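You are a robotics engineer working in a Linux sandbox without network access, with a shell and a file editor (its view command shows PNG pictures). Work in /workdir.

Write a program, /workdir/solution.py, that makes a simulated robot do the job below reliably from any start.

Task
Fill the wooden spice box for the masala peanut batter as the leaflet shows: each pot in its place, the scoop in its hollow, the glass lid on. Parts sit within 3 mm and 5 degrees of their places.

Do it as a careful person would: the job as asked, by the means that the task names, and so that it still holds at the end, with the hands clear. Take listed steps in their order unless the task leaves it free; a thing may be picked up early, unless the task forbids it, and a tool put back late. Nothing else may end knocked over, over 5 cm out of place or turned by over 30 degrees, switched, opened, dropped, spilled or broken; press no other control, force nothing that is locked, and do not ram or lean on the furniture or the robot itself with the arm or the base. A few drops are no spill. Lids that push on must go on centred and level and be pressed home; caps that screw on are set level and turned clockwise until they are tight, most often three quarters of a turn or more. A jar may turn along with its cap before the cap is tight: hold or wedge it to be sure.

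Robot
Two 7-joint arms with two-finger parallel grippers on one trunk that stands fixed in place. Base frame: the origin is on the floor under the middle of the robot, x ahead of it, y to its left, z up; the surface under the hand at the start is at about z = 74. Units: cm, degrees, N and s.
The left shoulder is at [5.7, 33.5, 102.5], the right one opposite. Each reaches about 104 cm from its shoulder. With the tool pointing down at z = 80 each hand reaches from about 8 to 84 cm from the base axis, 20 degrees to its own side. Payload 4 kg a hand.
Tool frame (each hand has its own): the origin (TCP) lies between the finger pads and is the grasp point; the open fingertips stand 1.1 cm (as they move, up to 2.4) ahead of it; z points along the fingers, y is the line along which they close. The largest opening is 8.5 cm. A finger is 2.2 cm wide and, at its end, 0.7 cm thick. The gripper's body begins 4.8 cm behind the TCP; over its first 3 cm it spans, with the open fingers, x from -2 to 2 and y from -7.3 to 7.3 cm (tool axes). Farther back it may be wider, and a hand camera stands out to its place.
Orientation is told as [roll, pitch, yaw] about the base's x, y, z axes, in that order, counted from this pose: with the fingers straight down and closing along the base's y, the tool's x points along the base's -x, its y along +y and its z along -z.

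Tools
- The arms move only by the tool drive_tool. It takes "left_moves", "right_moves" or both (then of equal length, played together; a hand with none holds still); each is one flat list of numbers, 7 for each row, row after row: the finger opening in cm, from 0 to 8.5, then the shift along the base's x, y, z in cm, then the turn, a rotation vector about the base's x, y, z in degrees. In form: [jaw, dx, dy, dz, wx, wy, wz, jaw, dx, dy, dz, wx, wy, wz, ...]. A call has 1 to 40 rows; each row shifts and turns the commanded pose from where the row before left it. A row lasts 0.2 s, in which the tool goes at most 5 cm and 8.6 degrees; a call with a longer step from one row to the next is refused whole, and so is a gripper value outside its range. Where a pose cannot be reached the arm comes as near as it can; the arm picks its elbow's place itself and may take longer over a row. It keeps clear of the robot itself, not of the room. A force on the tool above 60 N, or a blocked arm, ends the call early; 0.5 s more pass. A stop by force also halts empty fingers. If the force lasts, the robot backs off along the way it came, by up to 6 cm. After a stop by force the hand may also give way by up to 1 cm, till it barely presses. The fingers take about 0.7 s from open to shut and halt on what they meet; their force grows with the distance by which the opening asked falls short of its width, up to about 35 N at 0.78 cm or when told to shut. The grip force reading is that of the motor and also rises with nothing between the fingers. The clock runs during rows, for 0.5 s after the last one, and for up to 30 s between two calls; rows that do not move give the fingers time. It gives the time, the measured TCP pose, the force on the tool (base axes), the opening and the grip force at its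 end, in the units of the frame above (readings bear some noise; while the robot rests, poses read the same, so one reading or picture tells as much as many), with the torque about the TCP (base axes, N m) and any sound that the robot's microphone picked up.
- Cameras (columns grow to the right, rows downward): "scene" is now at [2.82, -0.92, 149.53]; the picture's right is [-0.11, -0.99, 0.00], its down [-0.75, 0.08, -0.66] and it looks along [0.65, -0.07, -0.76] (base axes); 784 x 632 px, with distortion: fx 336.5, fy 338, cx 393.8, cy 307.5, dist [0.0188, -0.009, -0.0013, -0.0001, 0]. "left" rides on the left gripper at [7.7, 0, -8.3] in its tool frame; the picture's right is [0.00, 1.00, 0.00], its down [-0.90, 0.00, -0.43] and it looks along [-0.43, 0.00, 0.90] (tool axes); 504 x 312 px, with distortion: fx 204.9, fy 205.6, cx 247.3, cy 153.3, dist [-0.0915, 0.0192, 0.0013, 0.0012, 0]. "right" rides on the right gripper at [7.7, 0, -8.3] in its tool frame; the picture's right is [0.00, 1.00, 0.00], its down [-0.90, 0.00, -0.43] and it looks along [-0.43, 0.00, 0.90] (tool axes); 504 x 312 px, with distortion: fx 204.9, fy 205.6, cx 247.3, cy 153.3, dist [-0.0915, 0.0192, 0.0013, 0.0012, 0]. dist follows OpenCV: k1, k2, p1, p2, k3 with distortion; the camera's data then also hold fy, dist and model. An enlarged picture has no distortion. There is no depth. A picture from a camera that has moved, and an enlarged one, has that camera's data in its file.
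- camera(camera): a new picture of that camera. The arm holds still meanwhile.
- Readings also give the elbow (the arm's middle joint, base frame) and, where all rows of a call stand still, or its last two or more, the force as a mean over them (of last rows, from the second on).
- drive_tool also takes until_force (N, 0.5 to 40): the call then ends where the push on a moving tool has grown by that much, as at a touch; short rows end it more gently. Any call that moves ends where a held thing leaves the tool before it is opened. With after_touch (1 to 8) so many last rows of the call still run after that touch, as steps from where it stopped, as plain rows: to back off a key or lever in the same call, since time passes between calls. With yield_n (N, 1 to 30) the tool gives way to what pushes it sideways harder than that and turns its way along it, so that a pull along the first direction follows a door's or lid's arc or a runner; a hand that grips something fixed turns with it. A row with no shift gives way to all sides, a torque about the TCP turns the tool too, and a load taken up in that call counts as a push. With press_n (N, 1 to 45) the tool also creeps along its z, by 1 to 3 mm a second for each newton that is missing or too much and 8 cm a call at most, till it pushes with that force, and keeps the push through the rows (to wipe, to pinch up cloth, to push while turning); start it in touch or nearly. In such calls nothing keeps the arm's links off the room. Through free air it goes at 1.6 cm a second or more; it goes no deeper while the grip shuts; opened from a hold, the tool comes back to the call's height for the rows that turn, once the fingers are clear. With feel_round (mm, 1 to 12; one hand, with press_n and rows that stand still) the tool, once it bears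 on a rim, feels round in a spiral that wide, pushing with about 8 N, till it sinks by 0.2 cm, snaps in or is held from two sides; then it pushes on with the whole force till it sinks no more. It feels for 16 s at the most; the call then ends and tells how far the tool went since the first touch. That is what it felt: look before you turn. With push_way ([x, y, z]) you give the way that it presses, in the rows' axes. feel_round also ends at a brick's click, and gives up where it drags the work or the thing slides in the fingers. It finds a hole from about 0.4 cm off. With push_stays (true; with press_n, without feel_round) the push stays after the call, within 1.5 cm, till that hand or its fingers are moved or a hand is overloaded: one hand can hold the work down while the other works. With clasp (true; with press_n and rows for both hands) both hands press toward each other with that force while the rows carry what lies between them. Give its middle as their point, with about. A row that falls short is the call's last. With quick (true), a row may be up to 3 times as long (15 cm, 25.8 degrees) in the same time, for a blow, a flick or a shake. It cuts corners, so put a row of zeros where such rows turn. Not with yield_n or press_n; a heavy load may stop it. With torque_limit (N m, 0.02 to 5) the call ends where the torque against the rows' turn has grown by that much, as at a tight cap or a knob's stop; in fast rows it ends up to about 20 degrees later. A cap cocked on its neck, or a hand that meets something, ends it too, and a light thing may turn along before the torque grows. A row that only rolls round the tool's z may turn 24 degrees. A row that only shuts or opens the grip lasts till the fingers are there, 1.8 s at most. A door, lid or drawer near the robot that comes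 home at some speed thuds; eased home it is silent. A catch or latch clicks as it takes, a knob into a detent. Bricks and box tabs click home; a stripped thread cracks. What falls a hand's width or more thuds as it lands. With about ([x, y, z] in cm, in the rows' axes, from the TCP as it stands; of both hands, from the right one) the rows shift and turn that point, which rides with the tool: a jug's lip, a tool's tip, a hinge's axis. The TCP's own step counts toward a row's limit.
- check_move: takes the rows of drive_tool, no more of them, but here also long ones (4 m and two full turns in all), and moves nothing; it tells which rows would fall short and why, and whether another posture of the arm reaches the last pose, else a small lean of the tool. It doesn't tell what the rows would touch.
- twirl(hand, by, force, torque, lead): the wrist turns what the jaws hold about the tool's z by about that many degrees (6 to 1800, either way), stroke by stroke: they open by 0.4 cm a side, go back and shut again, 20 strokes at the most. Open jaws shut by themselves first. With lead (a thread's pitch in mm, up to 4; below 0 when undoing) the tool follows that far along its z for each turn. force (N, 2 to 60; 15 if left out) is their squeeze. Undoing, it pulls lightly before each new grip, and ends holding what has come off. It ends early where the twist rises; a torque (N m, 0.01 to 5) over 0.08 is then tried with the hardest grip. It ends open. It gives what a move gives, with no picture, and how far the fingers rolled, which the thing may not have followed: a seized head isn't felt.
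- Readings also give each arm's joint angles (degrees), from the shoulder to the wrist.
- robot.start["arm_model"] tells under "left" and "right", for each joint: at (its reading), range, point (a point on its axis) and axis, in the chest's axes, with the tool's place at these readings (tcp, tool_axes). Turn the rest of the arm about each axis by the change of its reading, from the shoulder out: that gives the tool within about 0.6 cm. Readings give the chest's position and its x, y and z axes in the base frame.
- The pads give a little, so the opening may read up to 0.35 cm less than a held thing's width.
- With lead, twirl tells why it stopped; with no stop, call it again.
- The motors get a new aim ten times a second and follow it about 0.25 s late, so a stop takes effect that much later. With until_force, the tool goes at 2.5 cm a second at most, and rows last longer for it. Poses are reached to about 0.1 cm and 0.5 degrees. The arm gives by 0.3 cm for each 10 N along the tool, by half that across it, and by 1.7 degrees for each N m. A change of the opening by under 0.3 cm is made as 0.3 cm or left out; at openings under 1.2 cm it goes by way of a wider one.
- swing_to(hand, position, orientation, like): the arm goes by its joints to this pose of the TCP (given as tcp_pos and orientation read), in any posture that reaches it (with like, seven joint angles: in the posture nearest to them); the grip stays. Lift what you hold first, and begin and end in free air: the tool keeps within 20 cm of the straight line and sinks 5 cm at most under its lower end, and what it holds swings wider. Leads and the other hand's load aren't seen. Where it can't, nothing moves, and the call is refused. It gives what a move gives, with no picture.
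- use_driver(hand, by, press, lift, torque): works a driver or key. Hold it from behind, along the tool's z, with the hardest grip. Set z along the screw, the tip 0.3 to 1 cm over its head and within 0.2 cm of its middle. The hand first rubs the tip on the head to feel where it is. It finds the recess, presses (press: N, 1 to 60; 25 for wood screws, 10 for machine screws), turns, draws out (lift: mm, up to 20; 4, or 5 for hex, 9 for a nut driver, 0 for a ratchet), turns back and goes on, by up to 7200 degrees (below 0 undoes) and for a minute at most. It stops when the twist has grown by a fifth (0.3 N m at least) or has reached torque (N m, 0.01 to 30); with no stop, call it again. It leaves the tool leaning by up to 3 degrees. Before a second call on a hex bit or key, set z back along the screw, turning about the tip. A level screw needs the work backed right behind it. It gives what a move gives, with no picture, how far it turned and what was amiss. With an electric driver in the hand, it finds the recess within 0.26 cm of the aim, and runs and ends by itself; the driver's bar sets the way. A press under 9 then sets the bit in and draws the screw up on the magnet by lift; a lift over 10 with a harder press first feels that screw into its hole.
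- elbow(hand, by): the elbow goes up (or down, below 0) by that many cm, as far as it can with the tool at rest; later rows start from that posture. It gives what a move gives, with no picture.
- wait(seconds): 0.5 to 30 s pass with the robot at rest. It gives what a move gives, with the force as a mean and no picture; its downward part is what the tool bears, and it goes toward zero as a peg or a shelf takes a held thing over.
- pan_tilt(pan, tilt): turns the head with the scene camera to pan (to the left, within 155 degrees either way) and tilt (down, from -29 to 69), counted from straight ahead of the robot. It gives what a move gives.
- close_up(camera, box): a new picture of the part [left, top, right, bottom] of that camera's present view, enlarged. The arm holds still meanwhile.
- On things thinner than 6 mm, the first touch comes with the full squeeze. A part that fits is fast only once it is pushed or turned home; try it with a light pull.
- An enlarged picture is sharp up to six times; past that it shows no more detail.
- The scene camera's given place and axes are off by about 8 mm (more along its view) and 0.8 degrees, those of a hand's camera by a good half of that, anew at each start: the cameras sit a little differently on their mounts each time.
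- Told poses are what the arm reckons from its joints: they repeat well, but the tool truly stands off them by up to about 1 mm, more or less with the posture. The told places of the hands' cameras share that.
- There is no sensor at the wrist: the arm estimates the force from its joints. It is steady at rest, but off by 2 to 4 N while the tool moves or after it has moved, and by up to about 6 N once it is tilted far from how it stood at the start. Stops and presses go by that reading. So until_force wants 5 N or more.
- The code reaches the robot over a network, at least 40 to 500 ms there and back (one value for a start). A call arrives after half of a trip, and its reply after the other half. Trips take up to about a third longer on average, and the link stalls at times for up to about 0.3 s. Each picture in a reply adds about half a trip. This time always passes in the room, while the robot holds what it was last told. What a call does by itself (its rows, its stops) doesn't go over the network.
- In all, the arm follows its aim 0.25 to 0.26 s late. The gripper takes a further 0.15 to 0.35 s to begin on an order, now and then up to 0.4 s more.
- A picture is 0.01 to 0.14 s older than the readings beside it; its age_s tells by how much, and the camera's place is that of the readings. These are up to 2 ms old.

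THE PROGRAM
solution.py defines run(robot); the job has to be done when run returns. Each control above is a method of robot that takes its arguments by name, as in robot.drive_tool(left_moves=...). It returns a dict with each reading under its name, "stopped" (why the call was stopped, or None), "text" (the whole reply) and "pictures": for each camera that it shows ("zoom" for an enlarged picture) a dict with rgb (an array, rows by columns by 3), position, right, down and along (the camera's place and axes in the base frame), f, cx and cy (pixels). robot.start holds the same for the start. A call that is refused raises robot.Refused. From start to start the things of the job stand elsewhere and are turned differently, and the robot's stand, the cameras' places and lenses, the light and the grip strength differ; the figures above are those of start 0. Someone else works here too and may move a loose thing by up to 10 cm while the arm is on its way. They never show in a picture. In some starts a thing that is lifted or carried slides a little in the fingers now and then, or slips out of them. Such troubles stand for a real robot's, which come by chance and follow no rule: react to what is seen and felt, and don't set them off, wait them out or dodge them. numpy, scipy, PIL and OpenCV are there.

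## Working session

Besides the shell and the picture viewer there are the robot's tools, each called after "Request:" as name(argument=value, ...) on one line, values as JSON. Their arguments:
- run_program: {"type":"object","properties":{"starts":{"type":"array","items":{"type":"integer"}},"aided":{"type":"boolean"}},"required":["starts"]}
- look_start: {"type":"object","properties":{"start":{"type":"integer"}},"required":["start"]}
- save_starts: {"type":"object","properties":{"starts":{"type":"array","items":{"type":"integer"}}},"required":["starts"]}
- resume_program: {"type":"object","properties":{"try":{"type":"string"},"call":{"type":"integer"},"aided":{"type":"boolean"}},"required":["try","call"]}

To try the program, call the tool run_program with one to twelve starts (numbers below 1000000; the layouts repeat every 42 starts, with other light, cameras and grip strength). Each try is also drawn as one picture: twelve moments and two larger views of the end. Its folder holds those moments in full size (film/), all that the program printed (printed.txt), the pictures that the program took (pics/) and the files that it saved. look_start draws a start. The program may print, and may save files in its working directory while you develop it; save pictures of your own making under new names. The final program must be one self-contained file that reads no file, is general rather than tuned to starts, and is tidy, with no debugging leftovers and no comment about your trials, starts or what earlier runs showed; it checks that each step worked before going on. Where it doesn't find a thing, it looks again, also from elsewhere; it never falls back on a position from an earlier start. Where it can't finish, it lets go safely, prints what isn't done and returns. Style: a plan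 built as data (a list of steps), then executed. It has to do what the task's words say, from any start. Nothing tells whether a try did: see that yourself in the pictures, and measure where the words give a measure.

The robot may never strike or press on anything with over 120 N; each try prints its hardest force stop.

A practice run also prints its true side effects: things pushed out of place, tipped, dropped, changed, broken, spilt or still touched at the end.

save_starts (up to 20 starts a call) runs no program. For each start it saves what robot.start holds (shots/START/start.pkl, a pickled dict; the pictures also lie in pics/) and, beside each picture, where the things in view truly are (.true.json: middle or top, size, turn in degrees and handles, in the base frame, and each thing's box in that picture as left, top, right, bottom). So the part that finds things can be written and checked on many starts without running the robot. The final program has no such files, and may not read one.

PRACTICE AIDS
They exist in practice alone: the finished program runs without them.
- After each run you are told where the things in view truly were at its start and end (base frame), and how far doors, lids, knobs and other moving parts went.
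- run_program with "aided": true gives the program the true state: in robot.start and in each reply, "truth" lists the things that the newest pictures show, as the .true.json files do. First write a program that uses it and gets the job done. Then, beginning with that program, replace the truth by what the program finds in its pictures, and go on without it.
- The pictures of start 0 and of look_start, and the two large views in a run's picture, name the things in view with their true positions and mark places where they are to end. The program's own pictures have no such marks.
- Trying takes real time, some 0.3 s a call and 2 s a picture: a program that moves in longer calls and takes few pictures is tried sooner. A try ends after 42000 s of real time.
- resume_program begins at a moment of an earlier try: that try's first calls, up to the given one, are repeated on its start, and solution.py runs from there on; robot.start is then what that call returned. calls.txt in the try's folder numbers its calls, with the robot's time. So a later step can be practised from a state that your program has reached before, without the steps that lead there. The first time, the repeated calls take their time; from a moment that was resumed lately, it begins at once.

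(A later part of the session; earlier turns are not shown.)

```bash
cd /workdir/dev; ls; ls src; wc -l src/*; cat build.sh; cat tail.py; cat src/10_head.py src/20_geom.py src/25_colour.py src/30_view.py
```

```text
C.pkl
D.pkl
H.pkl
a1.py
base.py
build.sh
c1.py
c2.py
c3.py
d1.py
e1.py
e2.py
e3.py
ed.py
f1.py
f2.py
f3.py
f4.py
f5.py
f6.py
f7.py
g1.out
g1.py
g2.py
h1.py
k1.py
k2.py
k3.py
k4.py
k5.py
k6.py
k7.py
k8.py
k9.py
lib.py
m1.py
m2.py
m3.py
meas.py
mont.py
old_aided_solution.py
only_sweep.py
proto.py
s1.py
s2.py
s3.py
src
src_v1
src_v2
t1.py
t2.py
t3.py
tail.py
v1.py
v2.py
v3.py
v4.py
v5.py
10_head.py
20_geom.py
25_colour.py
30_view.py
40_models.py
45_fit.py
50_find.py
60_arm.py
70_grasp.py
80_job.py
   52 src/10_head.py
  154 src/20_geom.py
   55 src/25_colour.py
   68 src/30_view.py
  144 src/40_models.py
  114 src/45_fit.py
  140 src/50_find.py
  197 src/60_arm.py
   77 src/70_grasp.py
  412 src/80_job.py
 1413 total
#!/bin/bash
cd /workdir/dev
if [ "$1" = final ]; then cat src/*.py > ../solution.py; else cat src/*.py tail.py $1 > ../solution.py; fi
python -c "import ast;ast.parse(open('/workdir/solution.py').read())" && wc -l ../solution.py


# ---- development logging
LOG=[]; NOTES=[]
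def _six(p): return np.round(np.concatenate([p[:3,3],Rotation.from_matrix(p[:3,:3]).as_rotvec(degrees=True)]),2).tolist()
def _where():
    import sys
    f=sys._getframe(2); out=[]; name=None
    while f:
        n=f.f_code.co_name
        if n in('persist',): name=f.f_locals['label']
        if n not in('f','look','enlarged','drive','run','_run','persist','attempt','<lambda>','<listcomp>','<genexpr>','<module>','_fit') and len(out)<3 and f.f_globals is globals(): out.append(n)
        f=f.f_back
    return name,'<'.join(out)
class Rec:
    def __init__(s,robot): s.r=robot; s.start=robot.start; s.Refused=robot.Refused; s.truth={}; s.last=robot.start; s.n=0; s.job=None; s.note(robot.start,None,'start',{})
    def note(s,rep,name,tag,kw):
        for t in rep.get('truth',[]):
            n=t['name']; k=n.split()[0] if n.endswith('pot') else (n.replace(' ','_') if 'tray' in n else n.split()[-1])
            s.truth[k]=t
        if 'left_tcp_pos' in rep: s.last=rep
        for c,p in rep.get('pictures',{}).items():
            q=dict(p); q['rgb']=cv2.imencode('.png',p['rgb'])[1]
            side=kw.get('camera',c); side=None if side=='scene' else side
            e=dict(tag=tag,name=name,cam=c,pic=q,side=side,call=s.n,truth=dict(s.truth),reading={k:v for k,v in s.last.items() if k not in('pictures','truth','text','arm_model')},mount=np.eye(4))
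            if s.job:
                T=s.job.table; e.update(mount=T.arms[side=='right'].mount if side else T.head.mount,loose=dict(T.loose),seated=dict(T.seated),hold=s.job.grasp and s.job.grasp.hold)
            LOG.append(e); NOTES.append(f'{s.n} PIC {len(LOG)-1} {c} {name} {tag}')
    def __getattr__(s,n):
        def f(**kw):
            name,tag=_where(); s.n+=1
            try: rep=getattr(s.r,n)(**kw)
            except s.Refused as x: NOTES.append(f'{s.n} REFUSED {n} {x}'); raise
            s.note(rep,name,tag,kw)
            if n in('drive_tool','swing_to'):
                h=kw.get('hand') or ('left' if 'left_moves' in kw else 'right')
                extra=[l for l in rep['text'].split('\n') if not l.startswith(('clock','left_','right_','chest','head','stopped in')) and 'joints allow' not in l]
                NOTES.append(' '.join(map(str,(s.n,n[:5],h[0],len(kw.get(h+'_moves',[]))//7,tag,rep['clock'],rep[h+'_tcp_pos'],rep[h+'_orientation'],'w',rep[h+'_gripper_width'],rep[h+'_gripper_force'],'F',rep[h+'_force'],(rep['stopped'] or '')[:70],extra or ''))))
            elif n=='check_move' and 'fall short' in rep['text']: NOTES.append(f'{s.n} check {rep["text"][:200]}')
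            return rep
        return f
_plain_fit=fit
def fit(views,outline,pose,*a,**k):
    r=_plain_fit(views,outline,pose,*a,**k); name,tag=_where()
    if not tag.startswith('sighting') and not (tag.startswith('measure_hold') and a[1][0]>.3): NOTES.append(f'      fit {getattr(outline,"args",[getattr(outline,"__name__","")])[0]} {tag} {_six(r.pose)} d{_six(inverse(pose)@r.pose)} {r.support:.2f} {r.count}')
    return r
_plain_sighting=sighting
def sighting(view,name,*a,**k):
    r=_plain_sighting(view,name,*a,**k)
    if r.merit>.8 and k.get('freedom') is not ANY_WAY: NOTES.append(f'      merit {name} {r.merit:.2f} {_six(r.pose)}')
    return r
_run=run; _print=print
def print(*a): NOTES.append('PRINT '+' '.join(map(str,a))); _print(*a)
def run(robot):
    import pickle,traceback,sys,time
    rec=Rec(robot); init=Job.__init__; t=time.process_time()
    def hook(self,r): init(self,r); rec.job=self
    Job.__init__=hook
    try: _run(rec)
    except Exception: print(traceback.format_exc())
    _print('calls',rec.n,'clock',rec.last['clock'],'cpu',round(time.process_time()-t),'feels',sum('feel<insert' in n for n in NOTES)-22,'aligns',sum('PIC' in n and ' align' in n for n in NOTES)-22)
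    pickle.dump(LOG,open('log.pkl','wb')); open('notes.txt','w').write('\n'.join(NOTES))
"""Fill the spice box as its leaflet shows: nine pots row by row, the scoop, the lid.

The scene camera finds the things roughly. The hand cameras, calibrated on the box, then
measure each part before it is taken, in the hand before it is set down, and in its place.
Units are cm, degrees and N; a pose is a 4 x 4 matrix in the robot's base frame.
"""
import itertools
from collections import namedtuple
from copy import copy
from functools import partial

import cv2
import numpy as np
from scipy.ndimage import gaussian_filter1d, maximum_filter1d
from scipy.optimize import least_squares
from scipy.spatial.transform import Rotation

# ---------------------------------------------------------------- the plan

# stage is the leaflet's step; a cell is (row, column) with 1 = far or left, -1 = near or right.
Step = namedtuple("Step", "stage kind name cell")
PLAN = [
    Step(2, "pot", "red", (1, 1)),
    Step(2, "pot", "white", (1, 0)),
    Step(2, "pot", "green", (1, -1)),
    Step(3, "pot", "blue", (0, 1)),
    Step(3, "pot", "yellow", (0, 0)),
    Step(3, "pot", "black", (0, -1)),
    Step(4, "pot", "pink", (-1, 1)),
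    Step(4, "pot", "purple", (-1, 0)),
    Step(4, "pot", "orange", (-1, -1)),
    Step(5, "scoop", "scoop", None),
    Step(6, "lid", "lid", None),
]

# ---------------------------------------------------------------- the parts' sizes

# Every part's frame has its origin in the middle of its underside, with z up.
TABLE_Z = 74.0
TRAY_FLOOR = 0.8
# Box: x points from the scoop's hollow to the far row.
BOX_HALF, BOX_TOP = (12.3, 10.5), 3.2
BLOCK_HALF, LEDGE = (11.6, 9.8), 2.0
CELL_MIDDLE, CELL_PITCH, CELL_HALF, CELL_FLOOR = 1.8, 6.8, 2.5, 0.6
HOLLOW_MIDDLE, HOLLOW_HALF, HOLLOW_FLOOR = -9.6, (1.43, 5.63), 2.6
POT_HALF, POT_HEIGHT, POT_ROUND = 2.4, 5.0, 0.2
SPICE_HALF, SPICE_HEIGHT = 1.925, 4.5
# Scoop: x points from the bowl to the handle's end.
SCOOP_HALF, SCOOP_HEIGHT, BOWL_AT, BOWL_RADIUS = 5.25, 1.58, -4.02, 1.23
# Lid: x runs along its long side, as on the box.
LID_RIM, LID_WALL, KNOB_TOP, KNOB_RADIUS = 4.3, 0.55, 6.5, 1.2

# ---------------------------------------------------------------- geometry

Block = namedtuple("Block", "pose half")
CORNERS = np.array(list(itertools.product((-1.0, 1.0), repeat=3)))
FINGERS_DOWN = np.diag([1.0, -1.0, -1.0])


def frame(origin=(0, 0, 0), axes=np.eye(3)):
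    pose = np.eye(4)
    pose[:3, :3], pose[:3, 3] = axes, origin
    return pose


def upright(x=0.0, y=0.0, z=0.0, yaw=0.0):
    return frame((x, y, z), Rotation.from_euler("z", yaw, degrees=True).as_matrix())


def nudge(six):
    """The small motion that a shift and a rotation vector describe."""
    return frame(six[:3], Rotation.from_rotvec(six[3:], degrees=True).as_matrix())


def apply(pose, points):
    return np.asarray(points, float) @ pose[:3, :3].T + pose[:3, 3]


def inverse(pose):
    return np.linalg.inv(pose)


def raised(pose, by):
    return upright(z=by) @ pose


def yaw_of(pose):
    return np.degrees(np.arctan2(pose[1, 0], pose[0, 0]))


def lean_of(pose):
    return np.degrees(np.arccos(np.clip(pose[2, 2], -1, 1)))


def turn_between(one, other):
    return np.degrees(Rotation.from_matrix(one[:3, :3].T @ other[:3, :3]).magnitude())


def levelled(pose):
    return upright(*pose[:3, 3], yaw_of(pose))


def wrap(angle, period=360.0):
    return (angle + period / 2) % period - period / 2


def unit(vectors):
    return vectors / (np.linalg.norm(vectors, axis=-1, keepdims=True) + 1e-12)


def apart(one, other):
    return np.linalg.norm(one[:3, 3] - other[:3, 3])


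def grid(xs, ys, step, z):
    """Points on a level rectangle, as rows by columns by 3."""
    x, y = np.meshgrid(np.arange(xs[0], xs[1] + step / 2, step), np.arange(ys[0], ys[1] + step / 2, step))
    return np.stack([x, y, np.full(x.shape, z)], -1)


def tool_axes(heading, tilt, roll=0.0):
    """Fingers down and leaning by tilt toward heading, with the camera on that side."""
    return Rotation.from_euler("ZYX", [heading, -tilt, roll], degrees=True).as_matrix() @ FINGERS_DOWN


def tool_angles(pose):
    heading, pitch, roll = Rotation.from_matrix(pose[:3, :3] @ FINGERS_DOWN).as_euler("ZYX", degrees=True)
    return np.array([heading, -pitch, roll])


def block(pose, low, high):
    low, high = np.array(low, float), np.array(high, float)
    return Block(pose @ frame((low + high) / 2), np.abs(high - low) / 2)


def hidden(eye, points, blocks, margin=0.0):
    """Which points the blocks hide from the eye."""
    covered = np.zeros(len(points), bool)
    for pose, half in blocks:
        start = (eye - pose[:3, 3]) @ pose[:3, :3]
        way = (points - eye) @ pose[:3, :3]
        way = np.where(np.abs(way) < 1e-9, 1e-9, way)
        one, other = (-half - margin - start) / way, (half + margin - start) / way
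        enter, leave = np.minimum(one, other).max(1), np.maximum(one, other).min(1)
        covered |= (enter < leave) & (enter < 1) & (leave > 0)
    return covered


def gap(points, blocks):
    """The least distance from the points to the blocks; below zero inside one."""
    least = 99.0
    for pose, half in blocks:
        out = np.abs((points - pose[:3, 3]) @ pose[:3, :3]) - half
        least = min(least, (np.linalg.norm(np.maximum(out, 0), axis=1) + np.minimum(out.max(1), 0)).min())
    return least


def fingertip(jaw):
    """How far the fingertips stand ahead of the TCP: their linkage swings on an arc."""
    return np.sqrt(5.75 ** 2 - (jaw / 2 - 0.55) ** 2) - 3.3


def gripper_blocks(tool, jaw):
    tip, side = fingertip(jaw), jaw / 2
    blocks = [block(tool, (-4, -4.5, -16), (4, 4.5, -6.6))]
    for s in (-1, 1):
        blocks += [block(tool, (-1.1, s * side, tip - 3.75), (1.1, s * (side + 0.75), tip)),
                   block(tool, (-0.8, s * side, tip - 4.2), (0.8, s * (side + 1.4), tip - 1.5)),
                   block(tool, (-1.6, s * side, -6), (1.6, s * (side + 3.05), tip - 4.1)),
                   block(tool, (-2, 0, -7.8), (2, s * max(side + 3.05, 6.5), -6))]
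    return blocks


def gripper_points(jaw):
    """Points on the gripper's outline, in the tool frame."""
    lattice = np.array(list(itertools.product((-1, -0.5, 0, 0.5, 1), (-1, 0, 1), (-1, -0.5, 0, 0.5, 1))))
    return np.vstack([apply(pose, lattice * half) for pose, half in gripper_blocks(np.eye(4), jaw)])


def part_blocks(name, pose):
    if name == "box":
        return [block(pose, (-BOX_HALF[0], -BOX_HALF[1], 0), (*BOX_HALF, BOX_TOP))]
    if name == "scoop":
        return [block(pose, (-SCOOP_HALF, -BOWL_RADIUS, 0), (BOWL_AT + BOWL_RADIUS, BOWL_RADIUS, SCOOP_HEIGHT)),
                block(pose, (BOWL_AT, -0.7, 0), (SCOOP_HALF, 0.7, SCOOP_HEIGHT))]
    if name == "lid":
        x, y = BOX_HALF
        return [block(pose, (-KNOB_RADIUS, -KNOB_RADIUS, LID_RIM), (KNOB_RADIUS, KNOB_RADIUS, KNOB_TOP))] + [
            wall for s in (-1, 1) for wall in (block(pose, (s * x, -y, 0), (s * (x - LID_WALL), y, LID_RIM)),
                                               block(pose, (-x, s * y, 0), (x, s * (y - LID_WALL), LID_RIM)))]
    return [block(pose, (-POT_HALF, -POT_HALF, 0), (POT_HALF, POT_HALF, POT_HEIGHT))]


def blocks_of(parts, but=None):
    return [one for name, pose in parts.items() if name != but for one in part_blocks(name, pose)]


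def seat(step):
    """Where a step's part belongs, in the box's frame."""
    if step.kind == "pot":
        return upright(CELL_MIDDLE + step.cell[0] * CELL_PITCH, step.cell[1] * CELL_PITCH, CELL_FLOOR)
    if step.kind == "scoop":
        return upright(HOLLOW_MIDDLE, 0, HOLLOW_FLOOR, -90)
    return upright(z=LEDGE)


# ---------------------------------------------------------------- colours

# Pictures are balanced so that the table has this colour.
TABLE_RGB = np.array([112.0, 130.0, 125.0])
# Hue, saturation, their spreads on the colour disc, then brightness and its spread as a log.
TONES = {
    "table": (163, 0.15, 0.035, 0.05, 0.48, 0.4),
    "tray": (36, 0.41, 0.025, 0.06, 0.60, 0.4),
    "wood": (24, 0.55, 0.03, 0.08, 0.42, 0.55),
    "brass": (44, 0.56, 0.03, 0.06, 0.70, 0.4),
    "scoop": (9, 0.58, 0.035, 0.08, 0.34, 0.4),
    "red": (3, 0.77, 0.04, 0.08, 0.52, 0.4),
    "white": (40, 0.06, 0.035, 0.07, 0.72, 0.3),
    "green": (122, 0.52, 0.12, 0.13, 0.38, 0.5),
    "blue": (223, 0.60, 0.07, 0.17, 0.45, 0.5),
    "yellow": (46, 0.83, 0.05, 0.10, 0.68, 0.45),
    "black": (30, 0.08, 0.05, 0.13, 0.18, 0.35),
    "pink": (342, 0.40, 0.06, 0.07, 0.64, 0.45),
    "purple": (277, 0.50, 0.09, 0.14, 0.38, 0.5),
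    "orange": (23, 0.83, 0.04, 0.08, 0.66, 0.35),
}


def tone_tables():
    """For each tone, how likely each of 64 x 64 x 64 colours is to be that one."""
    levels = (np.arange(64, dtype=np.float32) + 0.5) / 64
    cube = np.stack(np.meshgrid(levels, levels, levels, indexing="ij"), -1).reshape(1, -1, 3)
    hue, saturation, value = cv2.cvtColor(cube, cv2.COLOR_RGB2HSV)[0].T
    grain = (0.004 / value) ** 2
    odds = {}
    for name, (its_hue, its_saturation, across, along, its_value, spread) in TONES.items():
        turn = np.radians(hue - its_hue)
        across, along = across ** 2 + grain, along ** 2 + grain
        far = ((saturation * np.sin(turn)) ** 2 / across + (saturation * np.cos(turn) - its_saturation) ** 2 / along
               + (np.log(value / its_value) / spread) ** 2)
        odds[name] = np.exp(-0.5 * far) / np.sqrt(across * along) / spread
    total = sum(odds.values()) + 0.3
    return {name: (share / total).astype(np.float32).reshape(64, 64, 64) for name, share in odds.items()}


TONE_TABLES = tone_tables()


def likeness(colours, tone):
    index = (colours * 64 / np.maximum(colours.max(-1, keepdims=True) + 1, 256)).astype(int)
    return TONE_TABLES[tone][index[..., 0], index[..., 1], index[..., 2]]


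def exposure(rgb):
    """How much brighter than usual the table is in a balanced picture."""
    colours = cv2.resize(rgb, None, fx=0.125, fy=0.125, interpolation=cv2.INTER_AREA) / TABLE_RGB
    table = (np.ptp(colours, axis=2) < 0.07 * colours.mean(2)) & (colours.mean(2) > 0.45)
    return np.median(colours[table]) if table.mean() > 0.05 else 1.0


# ---------------------------------------------------------------- pictures

class View:
    """A picture with its camera. mount corrects the told pose, gain the colours; cover blocks the sight."""

    def __init__(self, picture, mount=np.eye(4), gain=1.0, cover=()):
        axes = np.stack([picture["right"], picture["down"], picture["along"]], 1)
        self.told = frame(picture["position"], axes)
        self.pose = self.told @ mount
        self.focal = np.array([picture["f"], picture.get("fy", picture["f"])])
        self.centre = np.array([picture["cx"], picture["cy"]]) - 0.5
        self.dist = np.array(picture.get("dist", np.zeros(5)), float)
        self.rgb = (picture["rgb"] * gain).astype(np.float32)
        self.rgb /= exposure(self.rgb)
        self.size = np.array(self.rgb.shape[1::-1])
        self.cover = list(cover)
        self.tones = {}

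    @property
    def eye(self):
        return self.pose[:3, 3]

    def project(self, points, pose=None):
        pose = self.pose if pose is None else pose
        local = (np.asarray(points, float) - pose[:3, 3]) @ pose[:3, :3]
        depth = np.maximum(local[..., 2], 0.5)
        x, y = local[..., 0] / depth, local[..., 1] / depth
        k1, k2, p1, p2, _ = self.dist
        r2 = np.minimum(x * x + y * y, 4.0)
        radial = 1 + k1 * r2 + k2 * r2 * r2
        bent = np.stack([x * radial + 2 * p1 * x * y + p2 * (r2 + 2 * x * x),
                         y * radial + p1 * (r2 + 2 * y * y) + 2 * p2 * x * y], -1)
        return bent * self.focal + self.centre

    def scale(self, points):
        """Pixels per cm at the points."""
        return self.focal[0] / np.maximum((points - self.eye) @ self.pose[:3, 2], 0.5)

    def inside(self, pixels, margin=1.0):
        return ((pixels >= margin) & (pixels <= self.size - 1 - margin)).all(-1)

    def sees(self, points, blocks=()):
        return (self.inside(self.project(points)) & ~hidden(self.eye, points, self.cover, -0.15)
                & ~hidden(self.eye, points, blocks, 0.1))

    def tone(self, name):
        """How much each pixel looks like that tone."""
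        if name not in self.tones:
            self.tones[name] = cv2.GaussianBlur(likeness(self.rgb, name), (0, 0), 0.8)
        return self.tones[name]

    def sample(self, pixels, image=None):
        image = self.rgb if image is None else image
        flat = pixels.reshape(-1, pixels.shape[-2], 2).astype(np.float32)
        values = cv2.remap(image, flat, None, cv2.INTER_LINEAR, borderMode=cv2.BORDER_REPLICATE)
        return values.reshape(pixels.shape[:-1] + image.shape[2:])


def white_balance(picture):
    """The gain that gives the table in this picture its usual colour."""
    view = View(picture)
    pixels = view.project(grid((48, 100), (-70, 70), 0.7, TABLE_Z))
    colours = view.sample(pixels[view.inside(pixels)][None], picture["rgb"])[0] + 1.0
    red, blue = np.log(colours[:, [0, 2]] / colours[:, [1]]).T
    table = (red < -0.02) & (red > -0.4) & (blue > -0.2) & (blue < 0.12) & (colours[:, 1] > 70)
    return TABLE_RGB / np.median(colours[table], 0) if table.sum() > 100 else np.ones(3)
```

```bash
cd /workdir/dev; cat src/40_models.py src/45_fit.py src/50_find.py
```

```text
# ---------------------------------------------------------------- the parts' outlines

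# An outline is a function of the eye's place that gives short straight pieces, all in the part's
# frame: their ends, the way out of the surface they bound, and that surface's tone or sort.
Edges = namedtuple("Edges", "ends out sort")
# A convex body: the hull of the points, rounded off by the radius.
Body = namedtuple("Body", "points radius tone")


def pieces(start, end, out, sort, length=1.0, trim=0.15):
    span = np.linalg.norm(end - start)
    trim = min(trim / span, 0.1)
    cuts = np.linspace(trim, 1 - trim, max(1, round(span / length)) + 1)[:, None] * (end - start) + start
    return [(ends, out, sort) for ends in zip(cuts, cuts[1:])]


def rectangle(middle, half, z, way, sort, length):
    """The four sides of a level rectangle; way is 1 if they face outward and -1 if inward."""
    listed = []
    for sx, sy in ((1, 0), (0, 1), (-1, 0), (0, -1)):
        centre = np.array([middle[0] + sx * half[0], middle[1] + sy * half[1], z])
        along = np.array([-sy * half[0], sx * half[1], 0])
        listed += pieces(centre - along, centre + along, way * np.array([sx, sy, 0.0]), sort, length, 0.25)
    return listed


def edges_of(listed):
    return Edges(*(np.array(column) for column in zip(*listed)))


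def some(edges, keep):
    return Edges(*(column[keep] for column in edges))


def joined(*several):
    return Edges(*(np.concatenate(columns) for columns in zip(*several)))


def silhouette(bodies, eye, length=1.0):
    """The outline that several convex bodies have together."""
    def flat(points):
        return (100 * (points[..., :2] - eye[:2]) / np.maximum(eye[2] - points[..., 2:], 0.5)).astype(np.float32)

    rings = [body.points[cv2.convexHull(flat(body.points), returnPoints=False)[:, 0]] for body in bodies]
    listed = []
    for body, ring in zip(bodies, rings):
        others = [flat(other) for other in rings if other is not ring]
        for start, end in zip(ring, np.roll(ring, -1, 0)):
            out = unit(np.cross(end - start, start - eye))
            out *= np.sign(out @ (start - body.points.mean(0)))
            span, seen = np.linalg.norm(end - start), np.linalg.norm(np.cross(end - start, unit(start - eye)))
            if seen < 0.3:
                continue
            for piece in pieces(start + body.radius * out, end + body.radius * out, out, body.tone,
                                length * span / seen):
                beside = flat(np.mean(piece[0], 0)).tolist()
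                if all(cv2.pointPolygonTest(other, beside, False) < 0 for other in others):
                    listed.append(piece)
    return edges_of(listed)


def cuboid(half, low, high, radius, tone):
    return Body(CORNERS * (np.array([*half, (high - low) / 2]) - radius) + (0, 0, (low + high) / 2), radius, tone)


def cone(x, foot, top, low, high, radius, tone):
    turns = np.radians(np.arange(0, 360, 22.5))
    return Body(np.array([(x + (outer - radius) * np.cos(turn), (outer - radius) * np.sin(turn), z) for turn in turns
                          for outer, z in ((foot, low + radius), (top, high - radius))]), radius, tone)


BOX_RIMS = edges_of(rectangle((HOLLOW_MIDDLE, 0), HOLLOW_HALF, BOX_TOP, -1, "rim", 2.0) + [
    piece for row, column in itertools.product((-1, 0, 1), repeat=2) for piece in rectangle(
        (CELL_MIDDLE + row * CELL_PITCH, column * CELL_PITCH), (CELL_HALF, CELL_HALF), BOX_TOP, -1, "rim", 2.5)])
BOX_BODY = Body(np.vstack([cuboid(BOX_HALF, 0, LEDGE, 0, "wood").points,
                           cuboid(BLOCK_HALF, LEDGE, BOX_TOP, 0, "wood").points]), 0.0, "wood")
SCOOP_BODIES = [cone(BOWL_AT, 0.85, BOWL_RADIUS, 0, SCOOP_HEIGHT, 0.1, "scoop"),
                Body(np.array([(x, side * half, z) for x, half in ((-3.2, 0.1), (SCOOP_HALF - 0.35, 0.32))
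                               for side in (-1, 1) for z in (0.35, SCOOP_HEIGHT - 0.35)]), 0.35, "scoop")]
KNOB_BODY = cone(0, KNOB_RADIUS, KNOB_RADIUS, KNOB_TOP - 1.2, KNOB_TOP, 0.25, "brass")
LID_FOOT = edges_of(rectangle((0, 0), np.array(BOX_HALF) - LID_WALL, 0.0, -1, "wood", 2.5))


def box_outline(eye):
    return joined(BOX_RIMS, silhouette([BOX_BODY], eye, 3.0))


def lid_outline(eye):
    """Its outer edges, its knob, and through the glass the lower edges of the far walls."""
    middle = LID_FOOT.ends.mean(1)
    through = middle + (eye - middle) * LID_RIM / eye[2]
    open_to_view = (np.abs(through[:, :2]) < np.array(BOX_HALF) - LID_WALL - 0.3).all(1)
    return joined(silhouette([cuboid(BOX_HALF, 0, LID_RIM, 0, "wood")], eye, 2.5), some(LID_FOOT, open_to_view),
                  silhouette([KNOB_BODY], eye))


def scoop_outline(eye):
    return silhouette(SCOOP_BODIES, eye)


def pot_outline(colour, eye):
    """Its silhouette, less the sides that are seen so flat that they mirror their surroundings."""
    edges = silhouette([cuboid((POT_HALF, POT_HALF), 0, POT_HEIGHT, POT_ROUND, colour)], eye, 0.8)
    middle = edges.ends.mean(1)
    facing = unit(eye - middle)[:, :2] * np.sign(middle[:, :2])
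    on_side = np.abs(middle[:, :2]) > POT_HALF - POT_ROUND - 0.05
    return some(edges, ~(on_side & (facing > 0) & (facing < 0.2)).any(1))


def open_pot_outline(colour, eye):
    """Its silhouette, and where its wall meets or hides the spice."""
    listed = []
    for out in np.array([(1.0, 0, 0), (0, 1, 0), (-1, 0, 0), (0, -1, 0)]):
        centre = SPICE_HALF * out + (0, 0, POT_HEIGHT - POT_ROUND if eye @ out > SPICE_HALF else SPICE_HEIGHT)
        along = np.cross((0, 0, 1.8), out)
        listed += pieces(centre - along, centre + along, -out, "salt" if colour == "white" else "spice", 0.9)
    return joined(pot_outline(colour, eye), edges_of(listed))


def held_outline(name, eye):
    """What can be made out of a part in the fingers; these are as black as the black pot and shade it."""
    if name in ("scoop", "lid"):
        return outline_of(name)(eye)
    edges = open_pot_outline(name, eye)
    clear = np.where(edges.sort == "spice", edges.out[:, 0] < 0.5, np.abs(edges.out[:, 1]) < 0.5)
    return some(edges, clear | (name != "black"))


def outline_of(name):
    return {"box": box_outline, "lid": lid_outline, "scoop": scoop_outline}.get(name, partial(pot_outline, name))


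def assembly(parts):
    """The outline of several parts, given by name with their poses in one frame."""
    def outline(eye):
        found = []
        for name, pose in parts.items():
            ends, out, sort = outline_of(name)(apply(inverse(pose), eye))
            edges = Edges(apply(pose, ends), out @ pose[:3, :3].T, sort)
            found.append(some(edges, ~hidden(eye, edges.ends.mean(1), blocks_of(parts, but=name), 0.1)))
        return joined(*found)
    return outline


# ---------------------------------------------------------------- fitting an outline to edges

Matches = namedtuple("Matches", "view points pixels normals scale tried")
Fit = namedtuple("Fit", "pose mount support count")
# How far a part's three shifts and three turns may be off.
FLAT = (3, 3, 0.002, 0.002, 0.002, 20)
LEVEL = (3, 3, 0.6, 0.002, 0.002, 20)
LOOSE = (1, 1, 1, 5, 5, 10)
ANY_HEIGHT = (3, 3, 3, 0.002, 0.002, 20)
ANY_WAY = (3, 3, 3, 20, 20, 20)


def slope(profiles):
    """The change across an edge, along the second axis of the sampled profiles."""
    return gaussian_filter1d(profiles, 3, axis=1, order=1) * 7.5


def spice_strength(colours):
    """The profiles end on the spice; a change counts only if the spice's tint lasts from there on."""
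    light = np.log(colours + 10)
    tint = gaussian_filter1d(light - light.mean(2, keepdims=True), 2, axis=1)
    unlike = np.linalg.norm(tint - tint[:, -8:].mean(1, keepdims=True), axis=2)
    lasts = np.exp(-(np.maximum.accumulate(unlike[:, ::-1], axis=1)[:, ::-1] / 0.07) ** 2)
    change = slope(light)
    shade = change.mean(2)
    contrast = np.hypot(np.linalg.norm(change - shade[..., None], axis=2), 0.2 * shade)
    return contrast / 0.03 * np.roll(lasts, -8, 1)


def edge_strength(colours, sort):
    """How much each place on the profiles looks like an edge of that sort; 1 is the least that counts."""
    if sort == "spice":
        return spice_strength(colours)
    light = (colours + 20) ** 1.3
    change = slope(light) / (1.3 * light.mean(1, keepdims=True))
    if sort == "salt":
        return -change[..., 1] / 0.05
    if sort == "rim":
        return -change[..., 0] / 0.05 * ((colours[..., 0] > 1.08 * colours[..., 1]).all(1))[:, None]
    shade = change.mean(2)
    contrast = np.hypot(np.linalg.norm(change - shade[..., None], axis=2), 0.4 * shade)
    alike = likeness(colours, sort)
    most = maximum_filter1d(alike, 9, axis=1)
    inner, outer = np.roll(most, 4, 1), np.roll(most, -11, 1)
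    return contrast / 0.03 * np.clip(gaussian_filter1d(inner - outer, 1, axis=1) * 2, 0, 1)


def match_edges(view, pose, outline, reach, blocks=()):
    """Look across each visible piece of the outline for its edge in the picture."""
    edges = outline(apply(inverse(pose), view.eye))
    ends = apply(pose, edges.ends)
    middle = ends.mean(1)
    keep = view.sees(ends[:, 0], blocks) & view.sees(ends[:, 1], blocks) & view.sees(middle, blocks)
    if not keep.any():
        return Matches(view, *(np.zeros((0, n)) for n in (3, 2, 2)), np.zeros(0), 0)
    edges, ends, middle = some(edges, keep), ends[keep], middle[keep]
    pixels, centre, scale = view.project(ends), view.project(middle), view.scale(middle)
    normal = unit(pixels[:, 1] - pixels[:, 0])[:, ::-1] * (1, -1)
    outward = view.project(middle + 0.1 * edges.out @ pose[:3, :3].T) - centre
    normal *= np.where((normal * outward).sum(1) < 0, -1, 1)[:, None]
    step = max(0.8 / np.median(scale), reach / 10, 0.03) / 3
    count = int(np.ceil(max(reach, 0.9 * ("spice" in edges.sort)) / step)) + 14
    offsets = np.arange(-count, count + 1) * step
    line = pixels[:, :1] + np.linspace(0, 1, 10)[:, None] * (pixels[:, 1:] - pixels[:, :1])
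    across = (offsets * scale[:, None])[..., None] * normal[:, None]
    colours = view.sample(line[:, :, None] + across[:, None]).mean(1)
    strength = np.zeros(colours.shape[:2])
    for sort in set(edges.sort):
        strength[edges.sort == sort] = edge_strength(colours[edges.sort == sort], sort)
    peak = (strength[:, 1:-1] > strength[:, :-2]) & (strength[:, 1:-1] >= strength[:, 2:]) & (strength[:, 1:-1] > 1)
    near = np.exp(-0.5 * (offsets[1:-1] / reach) ** 2) * (np.abs(offsets[1:-1]) <= reach)
    merit = np.log1p(np.abs(strength[:, 1:-1])) * peak * near
    rows, best = np.arange(len(merit)), merit.argmax(1) + 1
    before, at, after = (strength[rows, best + k] for k in (-1, 0, 1))
    shift = offsets[best] + step * np.clip(0.5 * (after - before) / (2 * at - before - after + 1e-9), -0.5, 0.5)
    found = merit.max(1) > 0
    return Matches(view, edges.ends.mean(1)[found], (centre + (shift * scale)[:, None] * normal)[found],
                   normal[found], scale[found], len(found))


def misfit(matches, pose, camera=None):
    seen = matches.view.project(apply(pose, matches.points), camera)
    return ((seen - matches.pixels) * matches.normals).sum(1) / matches.scale


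def fit(views, outline, pose, freedom=FLAT, reaches=(0.5, 0.25, 0.12), blocks=(), mount_freedom=()):
    """Move the pose, and if it is free the camera on its mount, until the outline lies on the edges.

    support is the share of the visible outline that has an edge within 0.6 mm or a pixel.
    """
    spread = np.array([*freedom, *mount_freedom], float)
    cameras, views = [view.pose for view in views], [copy(view) for view in views]
    x = np.zeros(len(spread))

    def unpack(x):
        return pose @ nudge(x[:6] * spread[:6]), nudge(x[6:] * spread[6:]) if mount_freedom else np.eye(4)

    def errors(x):
        moved, mount = unpack(x)
        return np.concatenate([misfit(m, moved, camera @ mount) for m, camera in zip(matches, cameras)])

    def residuals(x):
        error = errors(x) / (reach / 3)
        return np.concatenate([np.sign(error) * np.sqrt(np.log1p(error ** 2)), x])

    for reach in reaches:
        matches = [match_edges(view, unpack(x)[0], outline, reach, blocks) for view in views]
        x = least_squares(residuals, x, method="lm", max_nfev=200).x
        for view, camera in zip(views, cameras):
            view.pose = camera @ unpack(x)[1]
    close = np.abs(errors(x)) < np.maximum(0.06, 1 / np.concatenate([m.scale for m in matches]))
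    return Fit(*unpack(x), close.sum() / max(1, sum(m.tried for m in matches)), int(close.sum()))


# ---------------------------------------------------------------- finding a part

# The patch of colour that gives a part away: its tone, its height over the part's foot and its width.
# Then how far the part's middle may lie from that patch, groups of turns to try, and the merit that proves it.
Clue = namedtuple("Clue", "tone height width span yaws proof")
CLUES = {
    "box": Clue("wood", BOX_TOP, 19, 6.3, np.arange(-45, 315, 3.0).reshape(4, -1), 1.1),
    "lid": Clue("brass", KNOB_TOP - 0.5, 2, 2.0, np.arange(-45, 135, 3.0).reshape(2, -1), 0.8),
    "scoop": Clue("scoop", 0.7, 5, 5.0, np.arange(0, 360, 6.0).reshape(2, -1), 1.3),
    "pot": Clue(None, 3.0, 5, 3.5, np.arange(0, 90, 7.5).reshape(1, -1), 1.0),
}
TABLE_X, TABLE_Y = (47, 89), (-85, 85)
LOOSE_Z = TABLE_Z + TRAY_FLOOR / 2
# merit adds up how well the colours and how well the edges agree, each from 0 to 1.
Sighting = namedtuple("Sighting", "pose merit")


def kind_of(name):
    return name if name in CLUES else "pot"


def patches(view, name, area, z, count=3):
    """Where in the area the picture has most of the part's colour."""
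    clue = CLUES[kind_of(name)]
    low, high = np.transpose(area)
    spots = grid(*np.transpose([low - clue.width / 2, high + clue.width / 2]), 0.5, z + clue.height)
    alike = view.sample(view.project(spots), view.tone(clue.tone or name))
    alike *= view.sees(spots.reshape(-1, 3)).reshape(alike.shape)
    share = cv2.blur(alike, (2 * clue.width + 1,) * 2, borderType=cv2.BORDER_CONSTANT)
    share *= ((spots[..., :2] >= low) & (spots[..., :2] <= high)).all(2)
    least = max(0.06, 0.25 * share.max()) if name != "box" else max(0.2, 0.75 * share.max())
    for _ in range(count):
        best = np.unravel_index(share.argmax(), share.shape)
        if share[best] < least:
            return
        yield np.array([*spots[best][:2], z])
        share[np.linalg.norm(spots - spots[best], axis=2) < max(5, clue.width)] = 0


def parting(view, edges, pose, shifts):
    """For each shift of the pose, how many of the edges part their own colour from the others."""
    total = np.zeros(len(shifts))
    for sort in sorted(set(edges.sort)):
        ends, out, _ = some(edges, edges.sort == sort)
        # The leaflet is white too, but it is wide.
        offsets = (-0.25, 0.4, 1.5, 3.0, 4.5) if sort == "white" else (-0.25, 0.4)
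        inner, *outer = (view.project(apply(pose, ends.mean(1) + by * out) + shifts[:, None]) for by in offsets)
        if sort == "rim":
            bright, dark = (view.sample(pixels)[..., 0] + 20 for pixels in (inner, outer[0]))
            parted = np.tanh(3 * np.log(bright / dark)) * view.sample(inner, view.tone("wood"))
        else:
            parted = view.sample(inner, view.tone(sort)) - np.max([view.sample(p, view.tone(sort)) for p in outer], 0)
        total += (parted * (view.inside(inner) & view.inside(outer[0]))).sum(1)
    return total


def match_colours(view, outline, centre, span, yaws, step):
    """The pose near the centre at which the outline best parts the colours."""
    shifts = grid((-span, span), (-span, span), step, 0.0).reshape(-1, 3)
    scores = []
    for yaw in yaws:
        edges = outline(apply(inverse(upright(*centre, yaw)), view.eye))
        scores.append(parting(view, edges, upright(*centre, yaw), shifts) / len(edges.sort))
    turn, shift = np.unravel_index(np.argmax(scores), np.shape(scores))
    return upright(*(centre + shifts[shift]), yaws[turn])


def search(view, name, outline, area, z):
    """Poses in the area at which the part may stand."""
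    clue = CLUES[kind_of(name)]
    for centre, yaws in itertools.product(patches(view, name, area, z), clue.yaws):
        rough = match_colours(view, outline, centre, clue.span, yaws, 0.45)
        yield match_colours(view, outline, rough[:3, 3], 0.45,
                            yaw_of(rough) + np.linspace(-1, 1, 7) * (yaws[1] - yaws[0]), 0.15)


def floor_under(view, name, pose, blocks):
    """The height of the table or of a tray's floor, if the colours round the part's foot show one of them."""
    half = (SCOOP_HALF, 1.0) if name == "scoop" else (POT_HALF, POT_HALF)
    ring = apply(pose, edges_of(rectangle((0, 0), np.add(half, 0.5), 0.0, 1, "", 0.7)).ends.mean(1))
    pixels = view.project(ring[view.sees(ring, [*blocks, *part_blocks(name, pose)])])
    if len(pixels) < 4:
        return None
    table, tray, wood = (view.sample(pixels[None], view.tone(tone)).mean() for tone in ("table", "tray", "wood"))
    return None if abs(table - tray) < max(0.2, wood) else TABLE_Z + TRAY_FLOOR * (tray > table)


def sighting(views, name, outline, guess, blocks=(), freedom=LEVEL, reaches=(0.4, 0.25, 0.12)):
    """Measure the part, starting from the guess."""
    found = fit(views, outline, guess, freedom, reaches, blocks)
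    if freedom is LEVEL and lean_of(guess) < 1 and name not in ("box", "lid"):
        floor = floor_under(views[0], name, found.pose, blocks)
        if floor is not None and abs(floor - found.pose[2, 3]) < 2.0:
            ray = apply(found.pose, (0, 0, CLUES[kind_of(name)].height)) - views[0].eye
            standing = frame(ray * (floor - found.pose[2, 3]) / ray[2]) @ found.pose
            found = fit(views, outline, standing, FLAT, reaches, blocks)
    parted = weight = 0.0
    for view in views:
        edges = outline(apply(inverse(found.pose), view.eye))
        seen = view.sees(apply(found.pose, edges.ends.mean(1) + 0.2 * edges.out), blocks)
        parted += parting(view, some(edges, seen), found.pose, np.zeros((1, 3)))[0]
        weight += max(seen.sum(), len(seen) / 2, 1)
    within_reach = TABLE_X[0] < found.pose[0, 3] < TABLE_X[1]
    return Sighting(found.pose, within_reach * (parted / weight + found.support * min(1, found.count / 10)))


def proven(name, sightings, doubt=0.0):
    """The pose of the best sighting, if its merit proves it in spite of the doubt."""
    best = max(sightings, key=lambda one: one.merit, default=None)
    return best.pose if best and best.merit - doubt >= CLUES[kind_of(name)].proof else None


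def around(pose, span):
    """The area of the table within span of the pose."""
    return np.clip(pose[:2, 3:] + (-span, span), *np.transpose([TABLE_X, TABLE_Y])[:, :, None])


def locate(view, name, outline, last, span, blocks, doubt=0.0):
    """Measure a part that is where it was, or else stands within span of there."""
    seen = [sighting([view], name, outline, last, blocks)]
    if proven(name, seen, 0.6) is None:
        seen += [sighting([view], name, outline, guess, blocks)
                 for guess in search(view, name, outline, around(last, span), last[2, 3])]
    return proven(name, seen, doubt)


def locate_fallen(views, name, outline, last, span, blocks):
    """Measure a part from several sides; it may rest on other things and lean any way."""
    measure = partial(sighting, views, name, outline, blocks=blocks, reaches=(1.2, 0.8, 0.5, 0.25, 0.12))
    middle = frame((0, 0, CLUES[kind_of(name)].height))
    seen = [measure(guess, freedom=ANY_HEIGHT) for z in (LOOSE_Z, LOOSE_Z + 2.6, LOOSE_Z + 5.2)
            for guess in search(views[0], name, outline, around(last, span), z)]
    if not seen:
        return None
    level = max(seen, key=lambda one: one.merit)
    ways = [(lean * np.cos(way), lean * np.sin(way), turn) for lean, way, turn in itertools.product(
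        (15, 35), np.radians(range(0, 360, 45)), (-20, 0, 20) if kind_of(name) == "pot" else (0,))]
    leaning = max((measure(level.pose @ middle @ nudge((0, 0, 0, *way)) @ inverse(middle), freedom=ANY_WAY)
                   for way in [(0, 0, 0)] + ways * int(level.merit < 1.85)), key=lambda one: one.merit)
    return proven(name, [leaning if lean_of(leaning.pose) > 4 and leaning.merit > level.merit else level])
```

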